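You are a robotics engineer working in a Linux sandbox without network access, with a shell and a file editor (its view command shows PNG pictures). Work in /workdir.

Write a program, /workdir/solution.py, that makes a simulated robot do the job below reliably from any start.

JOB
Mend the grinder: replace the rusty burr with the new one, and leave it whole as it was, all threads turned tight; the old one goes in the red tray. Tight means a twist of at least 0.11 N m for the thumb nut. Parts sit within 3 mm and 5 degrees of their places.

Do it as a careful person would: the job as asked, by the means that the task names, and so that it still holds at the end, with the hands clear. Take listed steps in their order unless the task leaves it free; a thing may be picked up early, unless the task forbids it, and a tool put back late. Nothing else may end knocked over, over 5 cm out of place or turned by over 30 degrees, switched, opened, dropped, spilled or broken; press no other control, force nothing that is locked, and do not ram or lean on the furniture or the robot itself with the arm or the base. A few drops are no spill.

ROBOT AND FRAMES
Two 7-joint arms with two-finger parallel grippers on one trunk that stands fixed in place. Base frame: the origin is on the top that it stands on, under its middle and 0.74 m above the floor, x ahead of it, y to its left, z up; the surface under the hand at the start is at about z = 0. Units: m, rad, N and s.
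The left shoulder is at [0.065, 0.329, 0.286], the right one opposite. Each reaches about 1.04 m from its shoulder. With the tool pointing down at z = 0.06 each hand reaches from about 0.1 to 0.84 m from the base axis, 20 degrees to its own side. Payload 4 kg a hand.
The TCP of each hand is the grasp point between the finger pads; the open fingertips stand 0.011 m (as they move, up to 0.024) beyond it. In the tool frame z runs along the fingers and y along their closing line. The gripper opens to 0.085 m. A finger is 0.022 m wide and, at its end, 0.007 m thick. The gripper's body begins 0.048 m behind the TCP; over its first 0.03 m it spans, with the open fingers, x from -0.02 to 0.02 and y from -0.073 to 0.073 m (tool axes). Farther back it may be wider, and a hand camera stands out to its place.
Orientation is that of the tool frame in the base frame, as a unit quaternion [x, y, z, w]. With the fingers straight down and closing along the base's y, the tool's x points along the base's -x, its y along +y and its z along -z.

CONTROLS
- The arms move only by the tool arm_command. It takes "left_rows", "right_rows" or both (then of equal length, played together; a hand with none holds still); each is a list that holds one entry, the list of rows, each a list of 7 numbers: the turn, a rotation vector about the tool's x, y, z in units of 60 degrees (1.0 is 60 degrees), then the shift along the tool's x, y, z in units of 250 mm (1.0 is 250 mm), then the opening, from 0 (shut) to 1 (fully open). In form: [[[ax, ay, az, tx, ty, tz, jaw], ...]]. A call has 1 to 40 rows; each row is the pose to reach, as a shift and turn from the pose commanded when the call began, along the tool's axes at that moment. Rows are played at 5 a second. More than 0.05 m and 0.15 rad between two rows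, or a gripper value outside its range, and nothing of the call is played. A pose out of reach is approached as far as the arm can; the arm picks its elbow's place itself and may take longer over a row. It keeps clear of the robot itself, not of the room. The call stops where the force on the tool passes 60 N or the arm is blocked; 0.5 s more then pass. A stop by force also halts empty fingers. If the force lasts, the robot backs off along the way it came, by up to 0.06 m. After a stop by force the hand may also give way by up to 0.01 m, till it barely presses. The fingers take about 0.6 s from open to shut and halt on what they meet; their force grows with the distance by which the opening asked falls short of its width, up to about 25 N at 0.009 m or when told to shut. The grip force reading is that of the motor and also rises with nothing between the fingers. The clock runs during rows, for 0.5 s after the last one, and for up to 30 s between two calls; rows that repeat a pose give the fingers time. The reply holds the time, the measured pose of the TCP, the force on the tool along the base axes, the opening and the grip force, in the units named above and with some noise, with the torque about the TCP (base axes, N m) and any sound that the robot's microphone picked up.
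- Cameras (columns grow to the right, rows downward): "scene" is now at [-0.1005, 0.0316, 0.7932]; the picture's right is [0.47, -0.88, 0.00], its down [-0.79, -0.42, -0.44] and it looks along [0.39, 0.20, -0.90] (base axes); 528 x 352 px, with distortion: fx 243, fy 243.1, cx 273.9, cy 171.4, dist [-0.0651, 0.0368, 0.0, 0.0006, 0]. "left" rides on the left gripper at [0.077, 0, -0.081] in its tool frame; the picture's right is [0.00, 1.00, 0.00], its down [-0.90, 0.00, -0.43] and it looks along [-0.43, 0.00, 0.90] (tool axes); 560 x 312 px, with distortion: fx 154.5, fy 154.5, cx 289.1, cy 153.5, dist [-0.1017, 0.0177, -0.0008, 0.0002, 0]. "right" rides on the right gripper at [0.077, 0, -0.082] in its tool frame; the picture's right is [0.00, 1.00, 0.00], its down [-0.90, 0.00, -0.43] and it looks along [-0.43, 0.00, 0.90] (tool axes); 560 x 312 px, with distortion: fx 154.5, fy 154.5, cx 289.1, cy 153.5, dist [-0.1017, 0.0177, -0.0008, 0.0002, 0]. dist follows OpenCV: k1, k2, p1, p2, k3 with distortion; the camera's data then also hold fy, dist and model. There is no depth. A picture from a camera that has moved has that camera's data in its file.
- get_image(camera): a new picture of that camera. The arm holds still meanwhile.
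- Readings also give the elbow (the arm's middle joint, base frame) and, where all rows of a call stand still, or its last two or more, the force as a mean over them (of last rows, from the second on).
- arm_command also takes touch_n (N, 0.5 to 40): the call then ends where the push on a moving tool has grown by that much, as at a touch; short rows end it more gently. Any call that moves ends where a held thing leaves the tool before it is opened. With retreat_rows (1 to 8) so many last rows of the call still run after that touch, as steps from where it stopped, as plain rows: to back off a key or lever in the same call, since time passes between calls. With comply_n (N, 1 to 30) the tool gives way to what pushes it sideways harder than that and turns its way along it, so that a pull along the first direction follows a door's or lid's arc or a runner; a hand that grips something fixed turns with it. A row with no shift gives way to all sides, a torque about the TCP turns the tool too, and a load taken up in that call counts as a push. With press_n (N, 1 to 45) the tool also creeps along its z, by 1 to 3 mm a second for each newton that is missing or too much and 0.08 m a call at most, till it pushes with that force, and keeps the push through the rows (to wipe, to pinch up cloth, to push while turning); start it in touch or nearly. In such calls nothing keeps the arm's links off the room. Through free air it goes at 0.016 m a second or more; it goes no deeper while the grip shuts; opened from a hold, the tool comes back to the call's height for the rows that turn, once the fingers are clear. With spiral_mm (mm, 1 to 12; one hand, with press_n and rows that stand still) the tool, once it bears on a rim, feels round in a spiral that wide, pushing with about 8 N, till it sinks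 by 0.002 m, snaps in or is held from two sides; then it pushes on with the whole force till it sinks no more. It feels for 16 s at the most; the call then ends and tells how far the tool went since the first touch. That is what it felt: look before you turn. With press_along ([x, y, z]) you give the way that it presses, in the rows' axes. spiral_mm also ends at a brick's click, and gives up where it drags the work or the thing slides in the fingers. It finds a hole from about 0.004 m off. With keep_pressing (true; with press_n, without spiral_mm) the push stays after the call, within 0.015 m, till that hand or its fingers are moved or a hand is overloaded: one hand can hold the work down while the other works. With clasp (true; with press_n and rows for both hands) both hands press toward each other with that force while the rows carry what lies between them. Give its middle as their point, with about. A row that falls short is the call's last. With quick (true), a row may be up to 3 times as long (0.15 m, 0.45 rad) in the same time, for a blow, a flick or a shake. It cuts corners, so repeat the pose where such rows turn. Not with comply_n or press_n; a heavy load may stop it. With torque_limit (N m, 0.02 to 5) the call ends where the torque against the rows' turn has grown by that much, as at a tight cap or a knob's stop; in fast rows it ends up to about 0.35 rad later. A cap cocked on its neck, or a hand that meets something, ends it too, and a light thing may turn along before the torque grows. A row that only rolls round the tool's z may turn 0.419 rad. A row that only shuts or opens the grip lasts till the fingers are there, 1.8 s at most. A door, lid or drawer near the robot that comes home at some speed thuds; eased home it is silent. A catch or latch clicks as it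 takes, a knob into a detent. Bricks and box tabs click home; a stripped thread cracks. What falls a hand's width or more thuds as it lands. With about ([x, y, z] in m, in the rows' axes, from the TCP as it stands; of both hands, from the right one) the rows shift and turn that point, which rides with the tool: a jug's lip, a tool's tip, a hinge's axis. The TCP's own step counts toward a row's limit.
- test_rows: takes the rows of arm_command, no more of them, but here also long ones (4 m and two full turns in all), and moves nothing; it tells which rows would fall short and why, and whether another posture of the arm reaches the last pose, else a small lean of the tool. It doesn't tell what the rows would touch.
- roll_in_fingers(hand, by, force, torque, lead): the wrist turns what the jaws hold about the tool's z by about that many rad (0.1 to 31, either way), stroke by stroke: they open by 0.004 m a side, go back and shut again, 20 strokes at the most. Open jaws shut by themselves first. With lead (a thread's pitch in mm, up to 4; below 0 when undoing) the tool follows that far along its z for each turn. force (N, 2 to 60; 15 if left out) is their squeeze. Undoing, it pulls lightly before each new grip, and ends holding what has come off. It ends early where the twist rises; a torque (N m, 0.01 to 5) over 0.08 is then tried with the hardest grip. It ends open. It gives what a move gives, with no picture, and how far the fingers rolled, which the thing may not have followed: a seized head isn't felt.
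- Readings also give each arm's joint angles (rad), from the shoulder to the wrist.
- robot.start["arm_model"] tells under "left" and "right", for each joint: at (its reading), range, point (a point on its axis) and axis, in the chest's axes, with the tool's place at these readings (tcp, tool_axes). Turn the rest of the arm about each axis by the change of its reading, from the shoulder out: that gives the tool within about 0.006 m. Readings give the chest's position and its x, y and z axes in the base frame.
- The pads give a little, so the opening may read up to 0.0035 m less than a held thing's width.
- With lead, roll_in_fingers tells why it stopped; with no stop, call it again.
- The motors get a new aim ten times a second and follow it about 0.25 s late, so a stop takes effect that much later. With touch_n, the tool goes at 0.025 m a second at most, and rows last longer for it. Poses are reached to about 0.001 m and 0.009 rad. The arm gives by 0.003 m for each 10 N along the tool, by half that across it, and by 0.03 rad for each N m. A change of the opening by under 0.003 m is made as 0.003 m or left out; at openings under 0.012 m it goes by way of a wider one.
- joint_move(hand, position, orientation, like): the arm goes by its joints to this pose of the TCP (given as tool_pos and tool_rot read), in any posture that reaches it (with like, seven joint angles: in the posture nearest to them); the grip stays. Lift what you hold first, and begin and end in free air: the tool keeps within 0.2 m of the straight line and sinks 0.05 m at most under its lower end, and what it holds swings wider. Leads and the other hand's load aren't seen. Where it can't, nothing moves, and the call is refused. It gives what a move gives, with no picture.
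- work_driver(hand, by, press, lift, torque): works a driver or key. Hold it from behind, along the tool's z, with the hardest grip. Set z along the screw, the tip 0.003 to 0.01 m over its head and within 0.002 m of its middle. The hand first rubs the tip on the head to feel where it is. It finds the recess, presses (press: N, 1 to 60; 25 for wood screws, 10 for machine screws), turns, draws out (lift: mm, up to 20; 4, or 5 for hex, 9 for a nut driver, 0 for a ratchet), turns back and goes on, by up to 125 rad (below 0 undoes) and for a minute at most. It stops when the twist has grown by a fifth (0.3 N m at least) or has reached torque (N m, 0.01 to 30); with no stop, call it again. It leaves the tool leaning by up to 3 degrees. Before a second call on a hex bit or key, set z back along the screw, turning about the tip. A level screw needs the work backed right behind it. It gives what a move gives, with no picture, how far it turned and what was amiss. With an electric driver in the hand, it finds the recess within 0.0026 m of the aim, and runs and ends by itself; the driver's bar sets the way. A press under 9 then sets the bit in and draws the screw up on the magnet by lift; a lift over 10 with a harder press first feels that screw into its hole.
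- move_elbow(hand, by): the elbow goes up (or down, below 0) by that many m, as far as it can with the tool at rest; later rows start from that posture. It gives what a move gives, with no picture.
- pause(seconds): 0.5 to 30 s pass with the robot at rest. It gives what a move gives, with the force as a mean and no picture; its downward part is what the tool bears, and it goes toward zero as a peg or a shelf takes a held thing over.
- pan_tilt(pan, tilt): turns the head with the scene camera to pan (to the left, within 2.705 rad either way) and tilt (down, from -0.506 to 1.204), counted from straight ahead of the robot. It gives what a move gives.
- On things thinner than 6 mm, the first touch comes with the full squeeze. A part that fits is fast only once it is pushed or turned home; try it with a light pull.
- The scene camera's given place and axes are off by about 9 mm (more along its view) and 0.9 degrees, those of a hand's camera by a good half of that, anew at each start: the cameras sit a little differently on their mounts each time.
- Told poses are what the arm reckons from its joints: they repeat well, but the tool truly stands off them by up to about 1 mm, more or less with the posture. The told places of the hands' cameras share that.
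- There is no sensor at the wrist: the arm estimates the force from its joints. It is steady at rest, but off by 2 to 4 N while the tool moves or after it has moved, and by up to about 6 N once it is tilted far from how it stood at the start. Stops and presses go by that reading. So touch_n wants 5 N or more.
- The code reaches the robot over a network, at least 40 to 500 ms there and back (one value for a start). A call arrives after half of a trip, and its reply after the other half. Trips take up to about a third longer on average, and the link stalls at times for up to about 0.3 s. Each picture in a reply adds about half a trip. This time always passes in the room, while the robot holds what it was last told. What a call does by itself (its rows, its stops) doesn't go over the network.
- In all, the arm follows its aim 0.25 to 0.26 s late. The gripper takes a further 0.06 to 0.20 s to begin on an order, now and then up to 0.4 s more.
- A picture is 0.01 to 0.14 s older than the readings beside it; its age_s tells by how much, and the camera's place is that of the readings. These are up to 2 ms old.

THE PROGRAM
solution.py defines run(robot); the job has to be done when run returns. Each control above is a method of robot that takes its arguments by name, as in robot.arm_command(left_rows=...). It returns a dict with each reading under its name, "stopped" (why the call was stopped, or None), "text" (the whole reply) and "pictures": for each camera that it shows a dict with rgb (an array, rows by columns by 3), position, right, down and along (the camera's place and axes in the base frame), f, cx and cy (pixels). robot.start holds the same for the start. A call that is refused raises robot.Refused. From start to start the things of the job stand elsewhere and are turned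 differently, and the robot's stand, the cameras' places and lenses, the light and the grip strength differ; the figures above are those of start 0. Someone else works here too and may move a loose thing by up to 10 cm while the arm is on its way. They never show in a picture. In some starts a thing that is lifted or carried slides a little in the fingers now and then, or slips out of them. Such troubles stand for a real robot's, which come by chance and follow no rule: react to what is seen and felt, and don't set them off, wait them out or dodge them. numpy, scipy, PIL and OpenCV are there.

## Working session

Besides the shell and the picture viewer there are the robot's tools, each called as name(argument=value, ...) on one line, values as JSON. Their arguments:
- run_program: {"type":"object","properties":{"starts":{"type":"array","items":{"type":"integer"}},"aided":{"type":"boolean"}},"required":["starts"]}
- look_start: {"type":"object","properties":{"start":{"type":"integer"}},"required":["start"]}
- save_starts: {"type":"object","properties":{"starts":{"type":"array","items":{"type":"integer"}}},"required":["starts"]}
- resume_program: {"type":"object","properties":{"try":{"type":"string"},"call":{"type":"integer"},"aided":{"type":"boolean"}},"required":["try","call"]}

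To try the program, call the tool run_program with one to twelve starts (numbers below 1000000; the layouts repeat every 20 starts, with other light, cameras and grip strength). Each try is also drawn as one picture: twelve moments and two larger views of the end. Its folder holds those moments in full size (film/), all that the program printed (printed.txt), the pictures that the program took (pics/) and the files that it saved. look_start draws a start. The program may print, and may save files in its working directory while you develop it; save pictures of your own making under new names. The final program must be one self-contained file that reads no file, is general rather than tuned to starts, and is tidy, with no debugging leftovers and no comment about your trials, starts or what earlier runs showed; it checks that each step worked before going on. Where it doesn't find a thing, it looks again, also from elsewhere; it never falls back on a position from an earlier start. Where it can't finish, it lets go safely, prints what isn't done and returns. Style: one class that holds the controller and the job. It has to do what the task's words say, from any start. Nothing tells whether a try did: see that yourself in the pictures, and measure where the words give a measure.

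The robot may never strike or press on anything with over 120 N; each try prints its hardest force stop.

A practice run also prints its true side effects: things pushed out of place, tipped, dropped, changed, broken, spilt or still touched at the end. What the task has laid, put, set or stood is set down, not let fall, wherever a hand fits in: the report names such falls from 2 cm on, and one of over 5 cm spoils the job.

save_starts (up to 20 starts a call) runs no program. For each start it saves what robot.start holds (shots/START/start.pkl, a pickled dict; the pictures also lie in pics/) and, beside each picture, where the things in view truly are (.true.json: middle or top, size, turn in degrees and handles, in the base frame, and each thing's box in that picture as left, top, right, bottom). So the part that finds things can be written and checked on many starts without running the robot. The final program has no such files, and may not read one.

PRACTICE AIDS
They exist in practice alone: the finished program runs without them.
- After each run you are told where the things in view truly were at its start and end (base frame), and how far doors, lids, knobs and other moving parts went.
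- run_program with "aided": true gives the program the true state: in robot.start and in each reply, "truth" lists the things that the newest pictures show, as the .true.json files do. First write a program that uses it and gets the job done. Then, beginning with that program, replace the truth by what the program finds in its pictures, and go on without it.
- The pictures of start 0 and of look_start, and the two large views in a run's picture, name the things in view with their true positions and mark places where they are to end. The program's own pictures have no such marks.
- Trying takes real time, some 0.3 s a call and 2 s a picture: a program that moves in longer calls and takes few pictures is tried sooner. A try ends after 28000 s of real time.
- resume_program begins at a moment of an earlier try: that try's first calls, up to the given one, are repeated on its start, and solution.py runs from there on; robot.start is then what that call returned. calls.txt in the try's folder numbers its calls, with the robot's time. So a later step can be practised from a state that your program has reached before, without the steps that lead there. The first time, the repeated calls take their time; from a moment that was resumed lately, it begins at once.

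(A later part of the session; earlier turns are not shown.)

```bash
cd /workdir; ls; cat lib.py; cat kin.py; cat mk.sh; cat tab.txt | head -60
```

```text
crop.py
e1.py
e2.py
e3.py
e4.py
e5.py
e6.py
e7.py
e8.py
kin.py
lib.py
mk.sh
mont.py
pics
runs
shots
solution.py
start0
t1.py
tab.py
tab.txt
import numpy as np, cv2, math
from scipy.spatial.transform import Rotation as Rot

def down(yaw=0.0):
    return Rot.from_euler('z', yaw).as_matrix() @ np.diag([-1.0, 1.0, -1.0])
def tilt(yaw, a):
    return down(yaw) @ Rot.from_euler('y', -a).as_matrix()
def tip(g):
    return 0.011 + math.sqrt(0.0575**2-(0.037-(0.085-g)/2)**2) - 0.044

CAM_P = np.array([0.077, 0, -0.081])
CAM_R = np.array([[0,1,0],[-0.9026,0,-0.4305],[-0.4305,0,0.9026]]).T

class Base:
    def __init__(self, robot):
        self.r = robot
        self.last = robot.start
        self.cmd = {}
        self.jaw = {h: (0.0 if robot.start[h+'_finger_force']>5 else min(1.0,robot.start[h+'_finger_gap']/0.085)) for h in ('left','right')}
        for h in ('left','right'): self.sync(h)
    def pose(self, h):
        return np.array(self.last[h+'_tool_pos']), Rot.from_quat(self.last[h+'_tool_rot']).as_matrix()
    def sync(self, h):
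        self.cmd[h] = self.pose(h)
    def rows(self, h, wps, step=0.04, astep=0.13):
        p0, R0 = self.cmd[h]
        p, R, j = p0, R0, self.jaw[h]
        out = []
        for (q, Q, jj) in wps:
            q = p if q is None else np.array(q, float); Q = R if Q is None else Q; jj = j if jj is None else jj
            rv = Rot.from_matrix(R.T @ Q).as_rotvec()
            n = max(1, math.ceil(np.linalg.norm(q-p)/step), math.ceil(np.linalg.norm(rv)/astep))
            for i in range(1, n+1):
                out.append((p+(q-p)*i/n, R @ Rot.from_rotvec(rv*i/n).as_matrix(), jj))
            p, R, j = q, Q, jj
        return out
    def enc(self, h, poses):
        p0, R0 = self.cmd[h]
        return [[*(Rot.from_matrix(R0.T@R).as_rotvec()/(math.pi/3)), *(R0.T@(p-p0)/0.25), float(j)] for p,R,j in poses]
    def path(self, h, wps, step=0.04, astep=0.13, show=True, **kw):
        poses = self.rows(h, wps, step, astep)
        while poses:
            n = 40 if astep*40<3 or all(Rot.from_matrix(self.cmd[h][1].T@q[1]).magnitude()<3 for q in poses[:40]) else 20
            part, poses = poses[:n], poses[n:]
            rows = [[float(x) for x in r] for r in self.enc(h, part)]
            self.last = self.r.arm_command(**{h+'_rows':[rows]}, **kw)
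            self.jaw[h] = part[-1][2]
            self.cmd[h] = part[-1][:2]
            self.err = self.pose(h)[0]-self.cmd[h][0]
            if self.last['stopped'] or 'press_n' in kw or 'comply_n' in kw or 'out of reach' in self.last['text'] or np.linalg.norm(self.err)>0.008:
                self.sync(h)
                if self.last['stopped']: break
        if show: self.show(h)
        if 'out of reach' in self.last['text'] or (self.last['stopped'] and 'touch_n' not in kw): raise RuntimeError(self.last['text'][-400:])
        return self.last
    def move(self, h, p=None, R=None, jaw=None, **kw):
        return self.path(h, [(p,R,jaw)], **kw)
    def rel(self, h, d, **kw):
        return self.move(h, self.cmd[h][0]+np.array(d), **kw)
    def grip(self, h, w, n=1, **kw):
        return self.path(h, [(None,None,min(1,w/0.085))]*n, **kw)
    def call(self, h, name, **kw):
        self.last = getattr(self.r,name)(**kw)
        self.err=self.pose(h)[0]-self.cmd[h][0]
        if name!='pause':
            self.sync(h)
        if name=='roll_in_fingers':
            self.jaw[h] = 0.0 if self.last[h+'_finger_force']>5 else min(1.0,self.last[h+'_finger_gap']/0.085)
        self.show(h,name)
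        return self.last
    def show(self, h, tag=''):
        l = self.last
        extra=[x for x in l['text'].split('\n') if not x.startswith(('left_','right_','time','chest','head','truth')) and 'joints allow' not in x and 'stops so far' not in x]
        R=self.pose(h)[1]
        print(tag, h[0], 't', l['time'], l[h+'_tool_pos'], 'yaw %.1f'%math.degrees(math.atan2(-R[0,1],R[1,1])), 'e', np.round(1000*self.err,1), 'F', l[h+'_ft_force'], 'T', l[h+'_ft_torque'], 'gap', l[h+'_finger_gap'], l[h+'_finger_force'], 'STOP' if l['stopped'] else '', [e[:130] for e in extra] or '', l[h+'_joint angles'] if 'roll' in tag else '')
    def look(self, h, names=()):
        r = self.r.get_image(camera=h)
        for t in r.get('truth',[]):
            if any(n in t['name'] for n in names): print('   T',t['name'],t.get('centre'),t['size'],t['yaw'],t.get('tilt'),t.get('foot_top_z'))
        return r['pictures'][h]
    def j7(self,h):
        return self.last[h+'_joint angles'][6]*(1 if h=='right' else -1)
    def roll(self, h, ang, jaw, pre=1, dz=0.0, **kw):
        n = math.ceil(abs(ang)/0.41)
        rows = [[0,0,0,0,0,0,jaw]]*pre + [[0,0,-ang*i/n/(math.pi/3),0,0,0,jaw] for i in range(1,n+1)]
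        if dz: rows += [rows[-1][:5]+[-dz/0.25,jaw]]*1
        self.last = self.r.arm_command(**{h+'_rows':[rows]}, **kw)
        p,R = self.cmd[h]
        self.cmd[h] = (p-R[:,2]*dz, R@Rot.from_euler('z',-ang).as_matrix()); self.jaw[h]=jaw
        self.err = self.pose(h)[0]-self.cmd[h][0]
        if self.last['stopped'] or 'out of reach' in self.last['text'] or 'press_n' in kw: self.sync(h)
        self.show(h,'roll j7 %.2f'%self.j7(h))
    def jm(self, h, p, R, like=None):
        kw = {'like':like} if like is not None else {}
        try:
            self.last = self.r.joint_move(hand=h, position=[float(x) for x in p], orientation=[float(x) for x in Rot.from_matrix(R).as_quat()], **kw)
        except self.r.Refused as e:
            raise
        self.cmd[h]=(np.array(p),R); self.err=self.pose(h)[0]-self.cmd[h][0]
        self.show(h,'jm roll')

def rotv(v):
    return cv2.Rodrigues(np.asarray(v, float))[0]

def logr(R):
    return Rot.from_matrix(R).as_rotvec()

class Arm:
    def __init__(self, start, hand):
        m = start['arm_model'][hand]
        C, o = np.array(start['chest axes']).T, np.array(start['chest position'])
        self.at = np.array(m['at']); self.range = np.array(m['range'])
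        self.point = np.array(m['point']) @ C.T + o
        self.axis = np.array(m['axis']) @ C.T
        self.axis /= np.linalg.norm(self.axis, axis=1)[:, None]
        self.tcp = C @ np.array(m['tcp']) + o
        self.R = Rot.from_matrix(C @ np.array(m['tool_axes']).T).as_matrix()
        self.side = np.sign(self.axis[0, 2])
    def fk(self, q):
        R, t = np.eye(3), np.zeros(3)
        P, A = np.empty((7, 3)), np.empty((7, 3))
        for i in range(7):
            P[i], A[i] = R @ self.point[i] + t, R @ self.axis[i]
            R = R @ rotv(self.axis[i] * (q[i] - self.at[i]))
            t = P[i] - R @ self.point[i]
        return R @ self.tcp + t, R @ self.R, P, A
    def jac(self, q):
        p, R, P, A = self.fk(q)
        return p, R, np.vstack([np.cross(A, p - P).T, A.T])
    def ik(self, p, R, q=None):
        if q is None:
            w = p - 0.3095*R[:,2] - self.point[1]
            d = min(np.linalg.norm(w), 0.734)
            el = math.acos(np.clip((d*d-0.4208**2-0.3143**2)/(2*0.4208*0.3143),-1,1))
            sh = math.atan2(math.hypot(w[0],w[1]), w[2]) - math.atan2(0.3143*math.sin(el), 0.4208+0.3143*math.cos(el))
            q = np.array([self.side*math.atan2(w[1],w[0]), sh, 0, el, 0, 1.0, 0])
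            _,_,P,A = self.fk(q)
            z = R[:,2]
            q[5] = math.acos(np.clip(A[4]@z*np.sign(A[4]@(P[5]-P[3])),-1,1))
            n = np.cross(P[5]-P[3], z); 
            q[4] = math.atan2(np.cross(A[5],n)@A[4], A[5]@n)
            _,Q,P,A = self.fk(q)
            q[6] = math.atan2(np.cross(Q[:,0],R[:,0])@A[6], Q[:,0]@R[:,0])
        q = np.array(q,float); free=[0,1,3,4,5,6]
        for _ in range(20):
            pp,Q,J = self.jac(q)
            e = np.r_[p-pp, logr(R@Q.T)]
            if np.abs(e).max()<1e-4: return (q+np.pi)%(2*np.pi)-np.pi
            J=J[:,free]
            q[free] += np.clip(np.linalg.solve(J.T@J+1e-5*np.eye(6), J.T@e),-0.4,0.4)
        return None
#!/bin/bash
cat /workdir/lib.py /workdir/kin.py /workdir/$1 > /workdir/solution.py
0 L [0.3786, 0.391, 0.3517] R [0.3727, 0.0501, 0.2911] [0.487, 1.119] [0.0, -0.0001, 0.2857]
    coffee grinder [0.252, 0.264, 0.079] [0.132, 0.132, 0.159] -124.0 [0.0, 0.159]
    grounds drawer [0.235, 0.276, 0.031] [0.09, 0.121, 0.033] -124.0 [0.014, 0.047]
    new burr [0.223, -0.188, 0.022] [0.041, 0.041, 0.036] 2.0 [0.004, 0.04]
    mill hopper [0.252, 0.264, 0.097] [0.09, 0.09, 0.045] -124.0 [0.074, 0.119]
    hopper cover [0.252, 0.264, 0.125] [0.091, 0.091, 0.023] -124.0 [0.113, 0.136]
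    mill crank [0.228, 0.229, 0.153] [0.109, 0.026, 0.034] -124.0 [0.136, 0.17]
    thumb nut [0.252, 0.264, 0.157] [0.027, 0.027, 0.019] -124.0 [0.148, 0.167]
    mill leaflet [0.526, 0.274, 0.133] [0.42, 0.193, 0.265] -71.0 [0.0, 0.265]
    red tray [0.259, 0.473, 0.013] [0.13, 0.13, 0.025] -109.0 [0.0, 0.025]
    spares tray [0.223, -0.188, 0.006] [0.13, 0.13, 0.012] -88.0 [0.0, 0.012]
1 L [0.3043, 0.2212, 0.4094] R [0.3669, -0.0817, 0.3777] [0.276, 1.052] [0.0, 0.0001, 0.2859]
    coffee grinder [0.555, 0.092, 0.079] [0.132, 0.132, 0.159] -160.0 [0.0, 0.159]
    grounds drawer [0.548, 0.111, 0.031] [0.09, 0.121, 0.033] -160.0 [0.014, 0.047]
    new burr [0.225, 0.065, 0.022] [0.041, 0.041, 0.036] -58.0 [0.004, 0.04]
    mill hopper [0.555, 0.092, 0.097] [0.09, 0.09, 0.045] -160.0 [0.074, 0.119]
    hopper cover [0.555, 0.092, 0.125] [0.091, 0.091, 0.023] -160.0 [0.113, 0.136]
    mill crank [0.515, 0.077, 0.153] [0.109, 0.026, 0.034] -160.0 [0.136, 0.17]
    thumb nut [0.555, 0.092, 0.157] [0.027, 0.027, 0.019] -160.0 [0.148, 0.167]
    mill leaflet [0.565, -0.266, 0.133] [0.42, 0.193, 0.265] -162.0 [0.0, 0.265]
    spares tray [0.225, 0.065, 0.006] [0.13, 0.13, 0.012] -148.0 [0.0, 0.012]
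2 L [0.4296, 0.1627, 0.3562] R [0.4858, -0.2437, 0.3243] [0.038, 1.126] [-0.0, 0.0002, 0.2858]
    coffee grinder [0.249, -0.029, 0.079] [0.132, 0.132, 0.159] -113.0 [0.0, 0.159]
    grounds drawer [0.23, -0.021, 0.031] [0.09, 0.121, 0.033] -113.0 [0.014, 0.047]
    new burr [0.325, -0.266, 0.022] [0.041, 0.041, 0.036] -6.0 [0.004, 0.04]
    mill hopper [0.249, -0.029, 0.097] [0.09, 0.09, 0.045] -113.0 [0.074, 0.119]
    hopper cover [0.249, -0.029, 0.125] [0.091, 0.091, 0.023] -113.0 [0.113, 0.136]
    mill crank [0.232, -0.068, 0.153] [0.109, 0.026, 0.034] -113.0 [0.136, 0.17]
    thumb nut [0.249, -0.029, 0.157] [0.027, 0.027, 0.019] -113.0 [0.148, 0.167]
    mill leaflet [0.581, 0.087, 0.133] [0.42, 0.193, 0.265] -91.0 [0.0, 0.265]
    spares tray [0.325, -0.266, 0.006] [0.13, 0.13, 0.012] -96.0 [0.0, 0.012]
    red tray [0.33, 0.306, 0.013] [0.13, 0.13, 0.025] -112.0 [0.0, 0.025]
3 L [0.4178, 0.1914, 0.3525] R [0.3506, -0.1364, 0.3812] [-0.002, 1.044] [-0.0, -0.0, 0.2856]
    coffee grinder [0.439, 0.01, 0.079] [0.132, 0.132, 0.159] 39.0 [0.0, 0.159]
    new burr [0.755, -0.105, 0.022] [0.041, 0.041, 0.036] 116.0 [0.004, 0.04]
    mill hopper [0.439, 0.01, 0.097] [0.09, 0.09, 0.045] 39.0 [0.074, 0.119]
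    hopper cover [0.439, 0.01, 0.125] [0.091, 0.091, 0.023] 39.0 [0.113, 0.136]
    mill crank [0.472, 0.037, 0.153] [0.109, 0.026, 0.034] 39.0 [0.136, 0.17]
    thumb nut [0.439, 0.01, 0.157] [0.027, 0.027, 0.019] 39.0 [0.148, 0.167]
    mill leaflet [0.471, 0.292, 0.133] [0.42, 0.193, 0.265] -11.0 [0.0, 0.265]
    red tray [0.15, 0.006, 0.013] [0.13, 0.13, 0.025] -17.0 [0.0, 0.025]
4 L [0.459, 0.0279, 0.3721] R [0.4116, -0.4732, 0.3562] [-0.075, 1.114] [0.0002, -0.0002, 0.2858]
    coffee grinder [0.168, -0.088, 0.079] [0.132, 0.132, 0.159] -104.0 [0.0, 0.159]
    grounds drawer [0.148, -0.083, 0.031] [0.09, 0.121, 0.033] -104.0 [0.014, 0.047]
    new burr [0.31, -0.364, 0.022] [0.041, 0.041, 0.036] 31.0 [0.004, 0.04]
    mill hopper [0.168, -0.088, 0.097] [0.09, 0.09, 0.045] -104.0 [0.074, 0.119]
    hopper cover [0.168, -0.088, 0.125] [0.091, 0.091, 0.023] -104.0 [0.113, 0.136]
    mill crank [0.158, -0.129, 0.153] [0.109, 0.026, 0.034] -104.0 [0.136, 0.17]
    thumb nut [0.168, -0.088, 0.157] [0.027, 0.027, 0.019] -104.0 [0.148, 0.167]
    mill leaflet [0.614, -0.063, 0.133] [0.42, 0.193, 0.265] -106.0 [0.0, 0.265]
    spares tray [0.31, -0.364, 0.006] [0.13, 0.13, 0.012] -59.0 [0.0, 0.012]
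5 L [0.4327, 0.1572, 0.3374] R [0.4252, -0.175, 0.3116] [0.148, 1.185] [0.0002, -0.0001, 0.2857]
    coffee grinder [0.216, -0.001, 0.079] [0.132, 0.132, 0.159] -63.0 [0.0, 0.159]
    grounds drawer [0.198, -0.01, 0.031] [0.09, 0.121, 0.033] -63.0 [0.014, 0.047]
    new burr [0.245, -0.29, 0.022] [0.041, 0.041, 0.036] 32.0 [0.004, 0.04]
    mill hopper [0.216, -0.001, 0.097] [0.09, 0.09, 0.045] -63.0 [0.074, 0.119]
    hopper cover [0.216, -0.001, 0.125] [0.091, 0.091, 0.023] -63.0 [0.113, 0.136]
    mill crank [0.235, -0.039, 0.153] [0.109, 0.026, 0.034] -63.0 [0.136, 0.17]
    thumb nut [0.216, -0.001, 0.157] [0.027, 0.027, 0.019] -63.0 [0.148, 0.167]
    mill leaflet [0.567, -0.054, 0.133] [0.42, 0.193, 0.265] -102.0 [0.0, 0.265]
```

```bash
cd /workdir; cat crop.py; cat mont.py; cat e8.py; ls runs; ls runs/013_start10/pics | head -80
```

```text
import sys,cv2,numpy as np
# crop.py out cols scale  file:cx:cy:w:h ...  (rotated 180)
out,cols,sc=sys.argv[1],int(sys.argv[2]),float(sys.argv[3])
ims=[]
for a in sys.argv[4:]:
    f,*r=a.split(':'); cx,cy,w,h=map(int,r) if r else (289,170,240,200)
    im=cv2.imread(f); im=cv2.copyMakeBorder(im,300,300,300,300,cv2.BORDER_CONSTANT)
    im=im[300+cy-h//2:300+cy+h//2,300+cx-w//2:300+cx+w//2][::-1,::-1]
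    im=(255*(im/255.)**0.7).astype(np.uint8)
    im=cv2.resize(im,None,fx=sc,fy=sc,interpolation=cv2.INTER_CUBIC)
    cv2.putText(im,f.split('/')[-1],(4,14),0,0.5,(0,255,255),1)
    ims.append(im)
H=max(i.shape[0] for i in ims);W=max(i.shape[1] for i in ims)
M=np.zeros((-(-len(ims)//cols)*H,cols*W,3),np.uint8)
for k,i in enumerate(ims): M[(k//cols)*H:(k//cols)*H+i.shape[0],(k%cols)*W:(k%cols)*W+i.shape[1]]=i
cv2.imwrite(out,M)
import sys,cv2,numpy as np
# mont.py out cols scale rot files...
out,cols,sc,rot=sys.argv[1],int(sys.argv[2]),float(sys.argv[3]),int(sys.argv[4])
ims=[]
for f in sys.argv[5:]:
    im=cv2.imread(f)
    if rot: im=im[::-1,::-1].copy()
    im=cv2.resize(im,None,fx=sc,fy=sc,interpolation=cv2.INTER_CUBIC)
    cv2.putText(im,'/'.join(f.split('/')[-3:]).replace('/pics','').replace('.png',''),(4,14),0,0.45,(0,255,255),1)
    ims.append(im)
H=max(i.shape[0] for i in ims);W=max(i.shape[1] for i in ims)
rows=-(-len(ims)//cols)
M=np.zeros((rows*H,cols*W,3),np.uint8)
for k,i in enumerate(ims): M[(k//cols)*H:(k//cols)*H+i.shape[0],(k%cols)*W:(k%cols)*W+i.shape[1]]=i
cv2.imwrite(out,M)

def run(robot):
    b = Base(robot)
    h='right'
    g = np.array([0.348,-0.088,0.0]); gy=math.radians(-114)
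    Z=lambda z: np.array([0,0,z])
    L=Arm(robot.start,'left'); A=Arm(robot.start,'right')
    b.move(h,g+Z(0.22),down(0),0.018/0.085)
    b.move('left',[0.40,0.25,0.35],tilt(-0.8,0.3))
    def jm(p,R): b.jm(h,p,R,like=[float(x) for x in A.ik(p,R)])
    jm(g+[0.0432,0,0.2],down(-math.pi/2))
    b.move(h,g+[0.0432,0,0.1355])
    b.grip(h,0)
    b.rel(h,Z(0.016),step=0.008)
    b.rel(h,Z(0.08),step=0.02)
    s=np.array([0.38,0.08,0])
    jm(s+[0.0432,0,0.231],down(-math.pi/2))
    b.look(h,['mill hopper'])
    b.move(h,s+[0.0432,0,0.066])
    b.move(h,s+[0.0432,0,0.058],touch_n=5)
    b.grip(h,0.018)
    b.rel(h,Z(0.03)); b.look(h,['mill hopper'])
    b.rel(h,Z(0.13))
    yaw=-0.87; R=tilt(yaw,-math.radians(30)); u=np.array([math.cos(yaw),math.sin(yaw),0])
    b.move(h,g+0.004*u+Z(0.22),R,0.066/0.085)
    b.move(h,g+0.004*u+Z(0.17)); b.look(h)
    b.move(h,g+0.004*u+Z(0.099),step=0.02,touch_n=10); b.look(h)
    if b.last['stopped']: return
    b.grip(h,0); b.look(h,['ring'])
    b.rel(h,Z(0.016),step=0.008); b.look(h,['ring','rusty'])
    b.rel(h,Z(0.095),step=0.02); b.look(h,['ring'])
    s=np.array([0.24,0.08,0])
    b.move(h,s+Z(0.21)); b.move(h,s+Z(0.042)); b.look(h)
    b.move(h,s+Z(0.034),touch_n=5)
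    b.grip(h,0.066); b.rel(h,Z(0.03)); b.look(h,['ring'])
    b.rel(h,Z(0.14))
    b.move(h,g+0.006*u+Z(0.20),R,0.034/0.085)
    b.move(h,g+0.006*u+Z(0.17)); b.look(h)
    b.move(h,g+0.006*u+Z(0.112),step=0.02,touch_n=10); b.look(h)
    if b.last['stopped']: return
    b.grip(h,0); b.look(h,['rusty'])
    b.rel(h,Z(0.016),step=0.008); b.look(h,['rusty'])
    b.rel(h,Z(0.095),step=0.02); b.look(h,['rusty','grinder'])
    b.rel(h,0.06*u); b.look(h)
    b.rel(h,-0.06*u)
    for off in (0.0008,0.0015,0.0025):
        b.move(h,g+(0.006+off)*u+Z(0.213))
        b.move(h,g+(0.006+off)*u+Z(0.17),touch_n=6); b.look(h,['rusty','grinder'])
        b.move(h,g+(0.006+off)*u+Z(0.213))
002_start1
003_start2
004_start2
005_start2
006_start2
007_start2
008_start10
009_start10
010_start10
011_start10
012_start10
013_start10
116_left.json
116_left.png
126_right.json
126_right.png
132_right.json
132_right.png
136_right.json
136_right.png
138_right.json
138_right.png
141_right.json
141_right.png
143_right.json
143_right.png
145_right.json
145_right.png
148_right.json
148_right.png
153_right.json
153_right.png
157_right.json
157_right.png
159_right.json
159_right.png
162_right.json
162_right.png
164_right.json
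164_right.png
166_right.json
166_right.png
168_right.json
168_right.png
172_right.json
172_right.png
177_right.json
177_right.png
181_right.json
181_right.png
```

```bash
cd /workdir; P=runs/013_start10/pics; python3 mont.py pics/m1.png 3 1.0 1 $P/136_right.png $P/138_right.png $P/141_right.png $P/145_right.png $P/148_right.png $P/153_right.png $P/157_right.png $P/159_right.png $P/164_right.png $P/166_right.png $P/168_right.png $P/181_right.png; sed -n 60,230p tab.txt | grep -E "^[0-9]|grinder|new burr|red tray|leaflet|spares"
```

```text
    mill leaflet [0.567, -0.054, 0.133] [0.42, 0.193, 0.265] -102.0 [0.0, 0.265]
    spares tray [0.245, -0.29, 0.006] [0.13, 0.13, 0.012] -58.0 [0.0, 0.012]
    red tray [0.281, 0.295, 0.013] [0.13, 0.13, 0.025] -66.0 [0.0, 0.025]
6 L [0.4361, 0.4507, 0.3247] R [0.4587, -0.0355, 0.3618] [0.457, 1.049] [0.0001, 0.0003, 0.2859]
    coffee grinder [0.46, 0.224, 0.079] [0.132, 0.132, 0.159] 176.0 [0.0, 0.159]
    new burr [0.15, 0.093, 0.022] [0.041, 0.041, 0.036] -120.0 [0.004, 0.04]
    mill leaflet [0.412, -0.19, 0.133] [0.42, 0.193, 0.265] 160.0 [0.0, 0.265]
7 L [0.306, 0.2186, 0.4126] R [0.373, -0.0485, 0.4182] [0.098, 0.995] [-0.0001, 0.0003, 0.2858]
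    coffee grinder [0.565, 0.106, 0.079] [0.132, 0.132, 0.159] 152.0 [0.0, 0.159]
    new burr [0.199, 0.071, 0.022] [0.041, 0.041, 0.036] -86.0 [0.004, 0.04]
    mill leaflet [0.533, -0.199, 0.133] [0.42, 0.193, 0.265] 170.0 [0.0, 0.265]
    spares tray [0.199, 0.071, 0.006] [0.13, 0.13, 0.012] -176.0 [0.0, 0.012]
8 L [0.4542, 0.0709, 0.3655] R [0.4586, -0.2919, 0.3158] [0.248, 0.918] [0.0001, -0.0001, 0.2859]
    coffee grinder [0.373, -0.087, 0.079] [0.132, 0.132, 0.159] -144.0 [0.0, 0.159]
    new burr [0.247, -0.315, 0.022] [0.041, 0.041, 0.036] 36.0 [0.004, 0.04]
    mill leaflet [0.624, 0.019, 0.133] [0.42, 0.193, 0.265] -102.0 [0.0, 0.265]
    spares tray [0.247, -0.315, 0.006] [0.13, 0.13, 0.012] -54.0 [0.0, 0.012]
    red tray [0.344, 0.286, 0.013] [0.13, 0.13, 0.025] -112.0 [0.0, 0.025]
9 L [0.3801, 0.2585, 0.3416] R [0.3718, -0.0592, 0.3957] [0.265, 1.007] [-0.0, 0.0, 0.2858]
    coffee grinder [0.517, 0.111, 0.079] [0.132, 0.132, 0.159] -173.0 [0.0, 0.159]
    new burr [0.214, 0.047, 0.022] [0.041, 0.041, 0.036] -120.0 [0.004, 0.04]
    mill leaflet [0.583, -0.195, 0.133] [0.42, 0.193, 0.265] -175.0 [0.0, 0.265]
    spares tray [0.214, 0.047, 0.006] [0.13, 0.13, 0.012] 150.0 [0.0, 0.012]
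10 L [0.5381, 0.0759, 0.3218] R [0.3726, -0.2691, 0.3878] [0.086, 0.855] [-0.0001, -0.0, 0.2858]
    coffee grinder [0.348, -0.088, 0.079] [0.132, 0.132, 0.159] -114.0 [0.0, 0.159]
    new burr [0.309, -0.305, 0.022] [0.041, 0.041, 0.036] 23.0 [0.004, 0.04]
    mill leaflet [0.608, -0.021, 0.133] [0.42, 0.193, 0.265] -82.0 [0.0, 0.265]
    spares tray [0.309, -0.305, 0.006] [0.13, 0.13, 0.012] -67.0 [0.0, 0.012]
    red tray [0.326, 0.28, 0.013] [0.13, 0.13, 0.025] -78.0 [0.0, 0.025]
11 L [0.4577, 0.048, 0.3872] R [0.4504, -0.3041, 0.3367] [-0.314, 1.201] [0.0, -0.0001, 0.2858]
    coffee grinder [0.161, -0.037, 0.079] [0.132, 0.132, 0.159] -64.0 [0.0, 0.159]
    new burr [0.259, -0.334, 0.022] [0.041, 0.041, 0.036] 4.0 [0.004, 0.04]
    mill leaflet [0.604, -0.079, 0.133] [0.42, 0.193, 0.265] -102.0 [0.0, 0.265]
    spares tray [0.259, -0.334, 0.006] [0.13, 0.13, 0.012] -86.0 [0.0, 0.012]
12 L [0.3677, 0.0812, 0.3788] R [0.309, -0.2148, 0.4059] [-0.241, 1.082] [-0.0, -0.0001, 0.2858]
    coffee grinder [0.372, -0.058, 0.079] [0.132, 0.132, 0.159] -101.0 [0.0, 0.159]
    new burr [0.279, -0.377, 0.022] [0.041, 0.041, 0.036] -28.0 [0.004, 0.04]
    mill leaflet [0.588, -0.181, 0.133] [0.42, 0.193, 0.265] -85.0 [0.0, 0.265]
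    red tray [0.228, 0.24, 0.013] [0.13, 0.13, 0.025] -80.0 [0.0, 0.025]
    spares tray [0.279, -0.377, 0.006] [0.13, 0.13, 0.012] -118.0 [0.0, 0.012]
13 L [0.3567, 0.1201, 0.3802] R [0.4021, -0.2234, 0.3647] [0.351, 1.201] [0.0, 0.0001, 0.2857]
    coffee grinder [0.252, -0.04, 0.079] [0.132, 0.132, 0.159] -57.0 [0.0, 0.159]
    new burr [0.279, -0.286, 0.022] [0.041, 0.041, 0.036] 23.0 [0.004, 0.04]
    mill leaflet [0.5, 0.185, 0.133] [0.42, 0.193, 0.265] -94.0 [0.0, 0.265]
    spares tray [0.279, -0.286, 0.006] [0.13, 0.13, 0.012] -67.0 [0.0, 0.012]
    red tray [0.289, 0.302, 0.013] [0.13, 0.13, 0.025] -110.0 [0.0, 0.025]
14 L [0.4138, 0.5203, 0.4018] R [0.4592, 0.0224, 0.3697] [0.211, 1.182] [0.0, 0.0, 0.2859]
    coffee grinder [0.088, 0.143, 0.079] [0.132, 0.132, 0.159] -101.0 [0.0, 0.159]
    new burr [0.276, -0.219, 0.022] [0.041, 0.041, 0.036] 10.0 [0.004, 0.04]
    mill leaflet [0.537, -0.002, 0.133] [0.42, 0.193, 0.265] -73.0 [0.0, 0.265]
    red tray [0.308, 0.339, 0.013] [0.13, 0.13, 0.025] -123.0 [0.0, 0.025]
15 L [0.3667, 0.0845, 0.4201] R [0.4004, -0.2263, 0.3921] [-0.129, 1.176] [-0.0001, -0.0, 0.2859]
    coffee grinder [0.192, -0.001, 0.079] [0.132, 0.132, 0.159] -138.0 [0.0, 0.159]
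    new burr [0.24, -0.407, 0.022] [0.041, 0.041, 0.036] 0.0 [0.004, 0.04]
    mill leaflet [0.47, -0.219, 0.133] [0.42, 0.193, 0.265] -98.0 [0.0, 0.265]
16 L [0.4063, 0.4189, 0.3877] R [0.3751, 0.0283, 0.2911] [0.522, 0.983] [-0.0, 0.0001, 0.2858]
    coffee grinder [0.266, 0.324, 0.079] [0.132, 0.132, 0.159] -143.0 [0.0, 0.159]
    new burr [0.292, 0.023, 0.022] [0.041, 0.041, 0.036] -17.0 [0.004, 0.04]
    spares tray [0.292, 0.023, 0.006] [0.13, 0.13, 0.012] -107.0 [0.0, 0.012]
    mill leaflet [0.575, 0.207, 0.133] [0.42, 0.193, 0.265] -93.0 [0.0, 0.265]
17 L [0.3628, 0.1011, 0.3849] R [0.3349, -0.1709, 0.4096] [0.068, 1.04] [0.0001, 0.0, 0.2859]
    coffee grinder [0.48, 0.006, 0.079] [0.132, 0.132, 0.159] -32.0 [0.0, 0.159]
    new burr [0.692, -0.103, 0.022] [0.041, 0.041, 0.036] 103.0 [0.004, 0.04]
    mill leaflet [0.523, 0.264, 0.133] [0.42, 0.193, 0.265] 0.0 [0.0, 0.265]
18 L [0.3618, 0.1027, 0.3792] R [0.377, -0.264, 0.3617] [-0.044, 1.07] [-0.0002, 0.0001, 0.2859]
    coffee grinder [0.367, -0.07, 0.079] [0.132, 0.132, 0.159] -144.0 [0.0, 0.159]
    new burr [0.272, -0.293, 0.022] [0.041, 0.041, 0.036] 7.0 [0.004, 0.04]
    spares tray [0.272, -0.293, 0.006] [0.13, 0.13, 0.012] -83.0 [0.0, 0.012]
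    mill leaflet [0.652, -0.025, 0.133] [0.42, 0.193, 0.265] -85.0 [0.0, 0.265]
    red tray [0.228, 0.299, 0.013] [0.13, 0.13, 0.025] -123.0 [0.0, 0.025]
19 L [0.4186, 0.3472, 0.315] R [0.375, -0.0322, 0.3512] [0.175, 1.028] [0.0, 0.0, 0.2857]
    coffee grinder [0.445, 0.155, 0.079] [0.132, 0.132, 0.159] -149.0 [0.0, 0.159]
    new burr [0.145, -0.006, 0.022] [0.041, 0.041, 0.036] -105.0 [0.004, 0.04]
    mill leaflet [0.516, -0.272, 0.133] [0.42, 0.193, 0.265] -169.0 [0.0, 0.265]
    spares tray [0.145, -0.006, 0.006] [0.13, 0.13, 0.012] 165.0 [0.0, 0.012]
```

View /workdir/pics/m1.png

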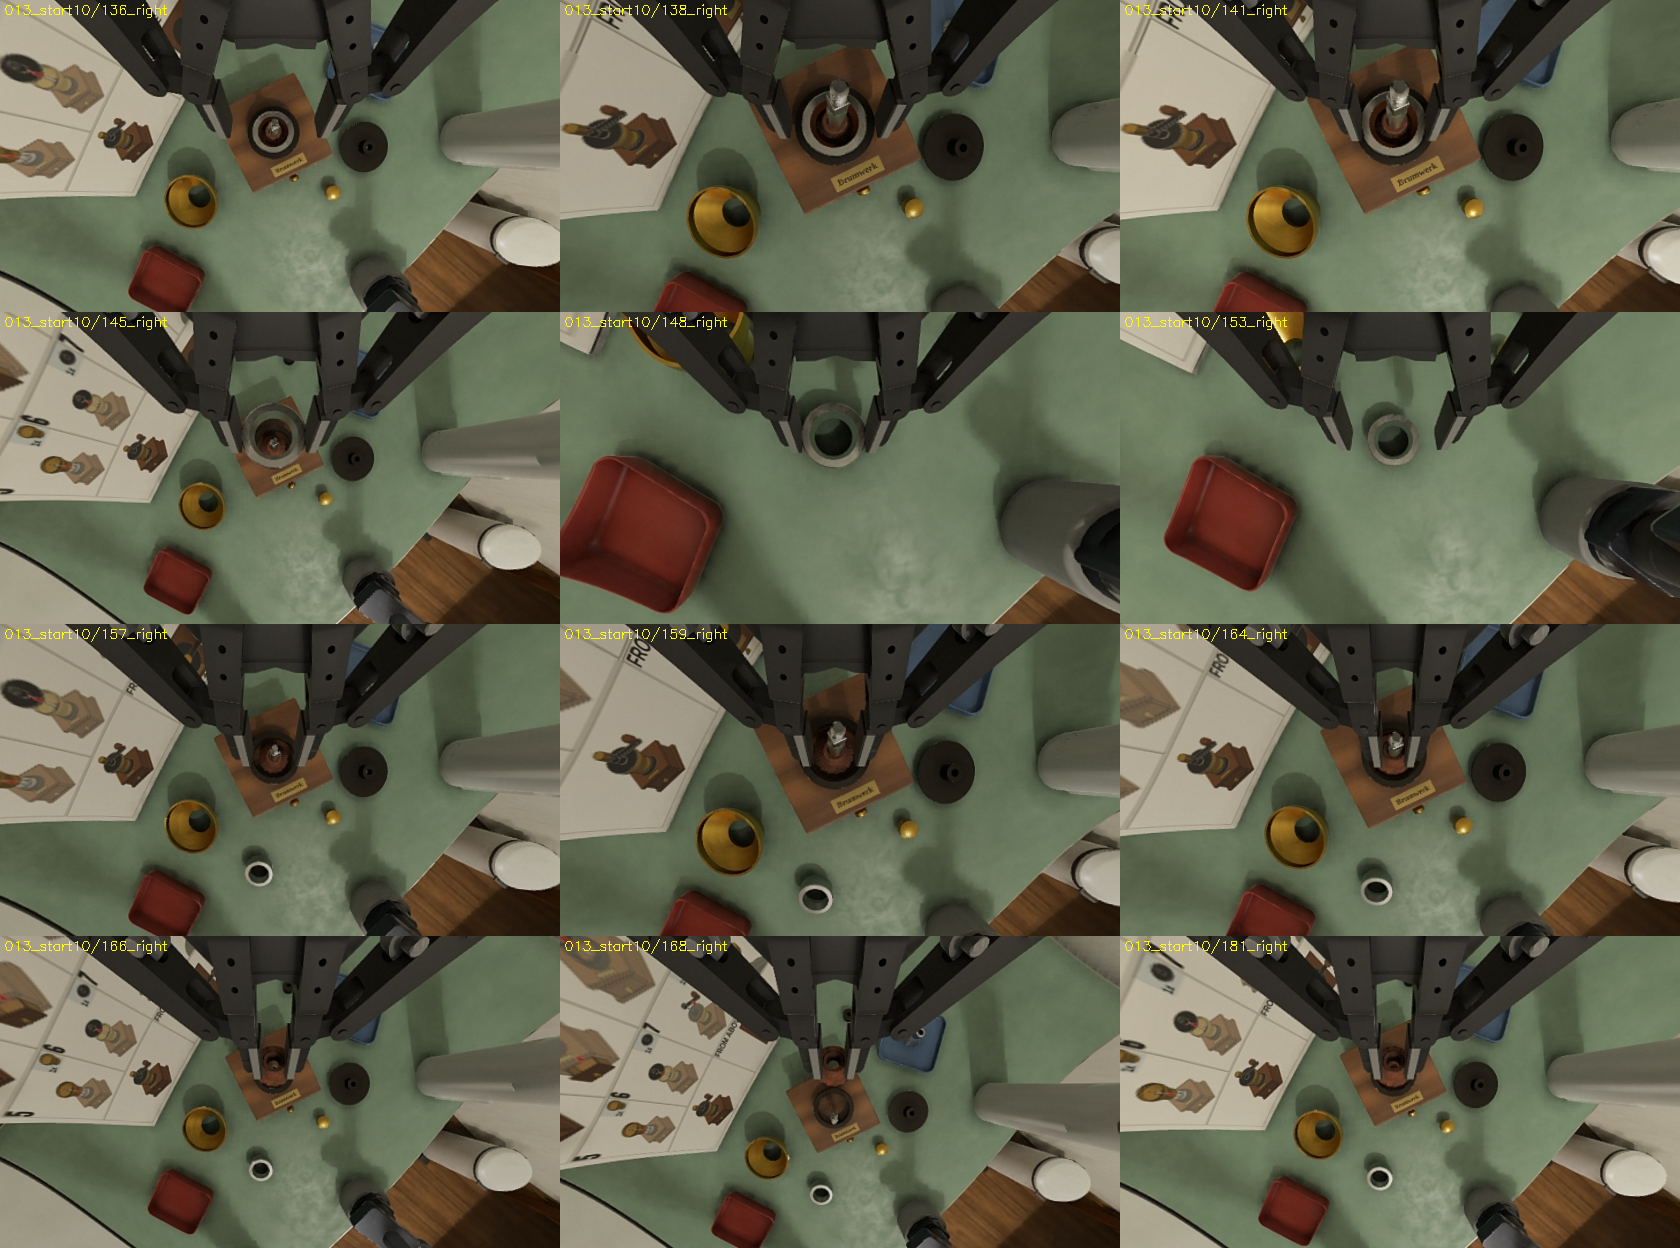

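```bash
cd /workdir; ls shots/0 shots/0/pics; python3 mont.py pics/m2.png 4 0.9 0 $(for s in $(seq 0 19); do echo shots/$s/pics/000_scene.png; done); P=runs/008_start10/pics; ls $P; cat $P/052_right.json
```

```text
shots/0:
pics
start.pkl

shots/0/pics:
000_left.json
000_left.png
000_left.true.json
000_right.json
000_right.png
000_right.true.json
000_scene.json
000_scene.png
000_scene.true.json
000_left.json
000_left.png
000_right.json
000_right.png
000_scene.json
000_scene.png
005_left.json
005_left.png
007_right.json
007_right.png
046_right.json
046_right.png
048_left.json
048_left.png
052_right.json
052_right.png
053_left.json
053_left.png
060_right.json
060_right.png
064_right.json
064_right.png
068_right.json
068_right.png
070_right.json
070_right.png
072_right.json
072_right.png
073_left.json
073_left.png
076_right.json
076_right.png
077_left.json
077_left.png
081_right.json
081_right.png
085_right.json
085_right.png
088_right.json
088_right.png
092_right.json
092_right.png
095_right.json
095_right.png
096_left.json
096_left.png
098_right.json
098_right.png
099_left.json
099_left.png
107_right.json
107_right.png
110_right.json
110_right.png
113_right.json
113_right.png
114_left.json
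114_left.png
{"position": [0.2715, -0.0885, 0.2954], "right": [-0.0028, 1.0, -0.0009], "down": [0.9031, 0.0029, 0.4295], "along": [0.4295, 0.0005, -0.9031], "f": 154.5, "cx": 289.1, "cy": 153.5, "fy": 154.5, "dist": [-0.1017, 0.0177, -0.0008, 0.0002, 0], "model": "radial", "age_s": 0.024}
```

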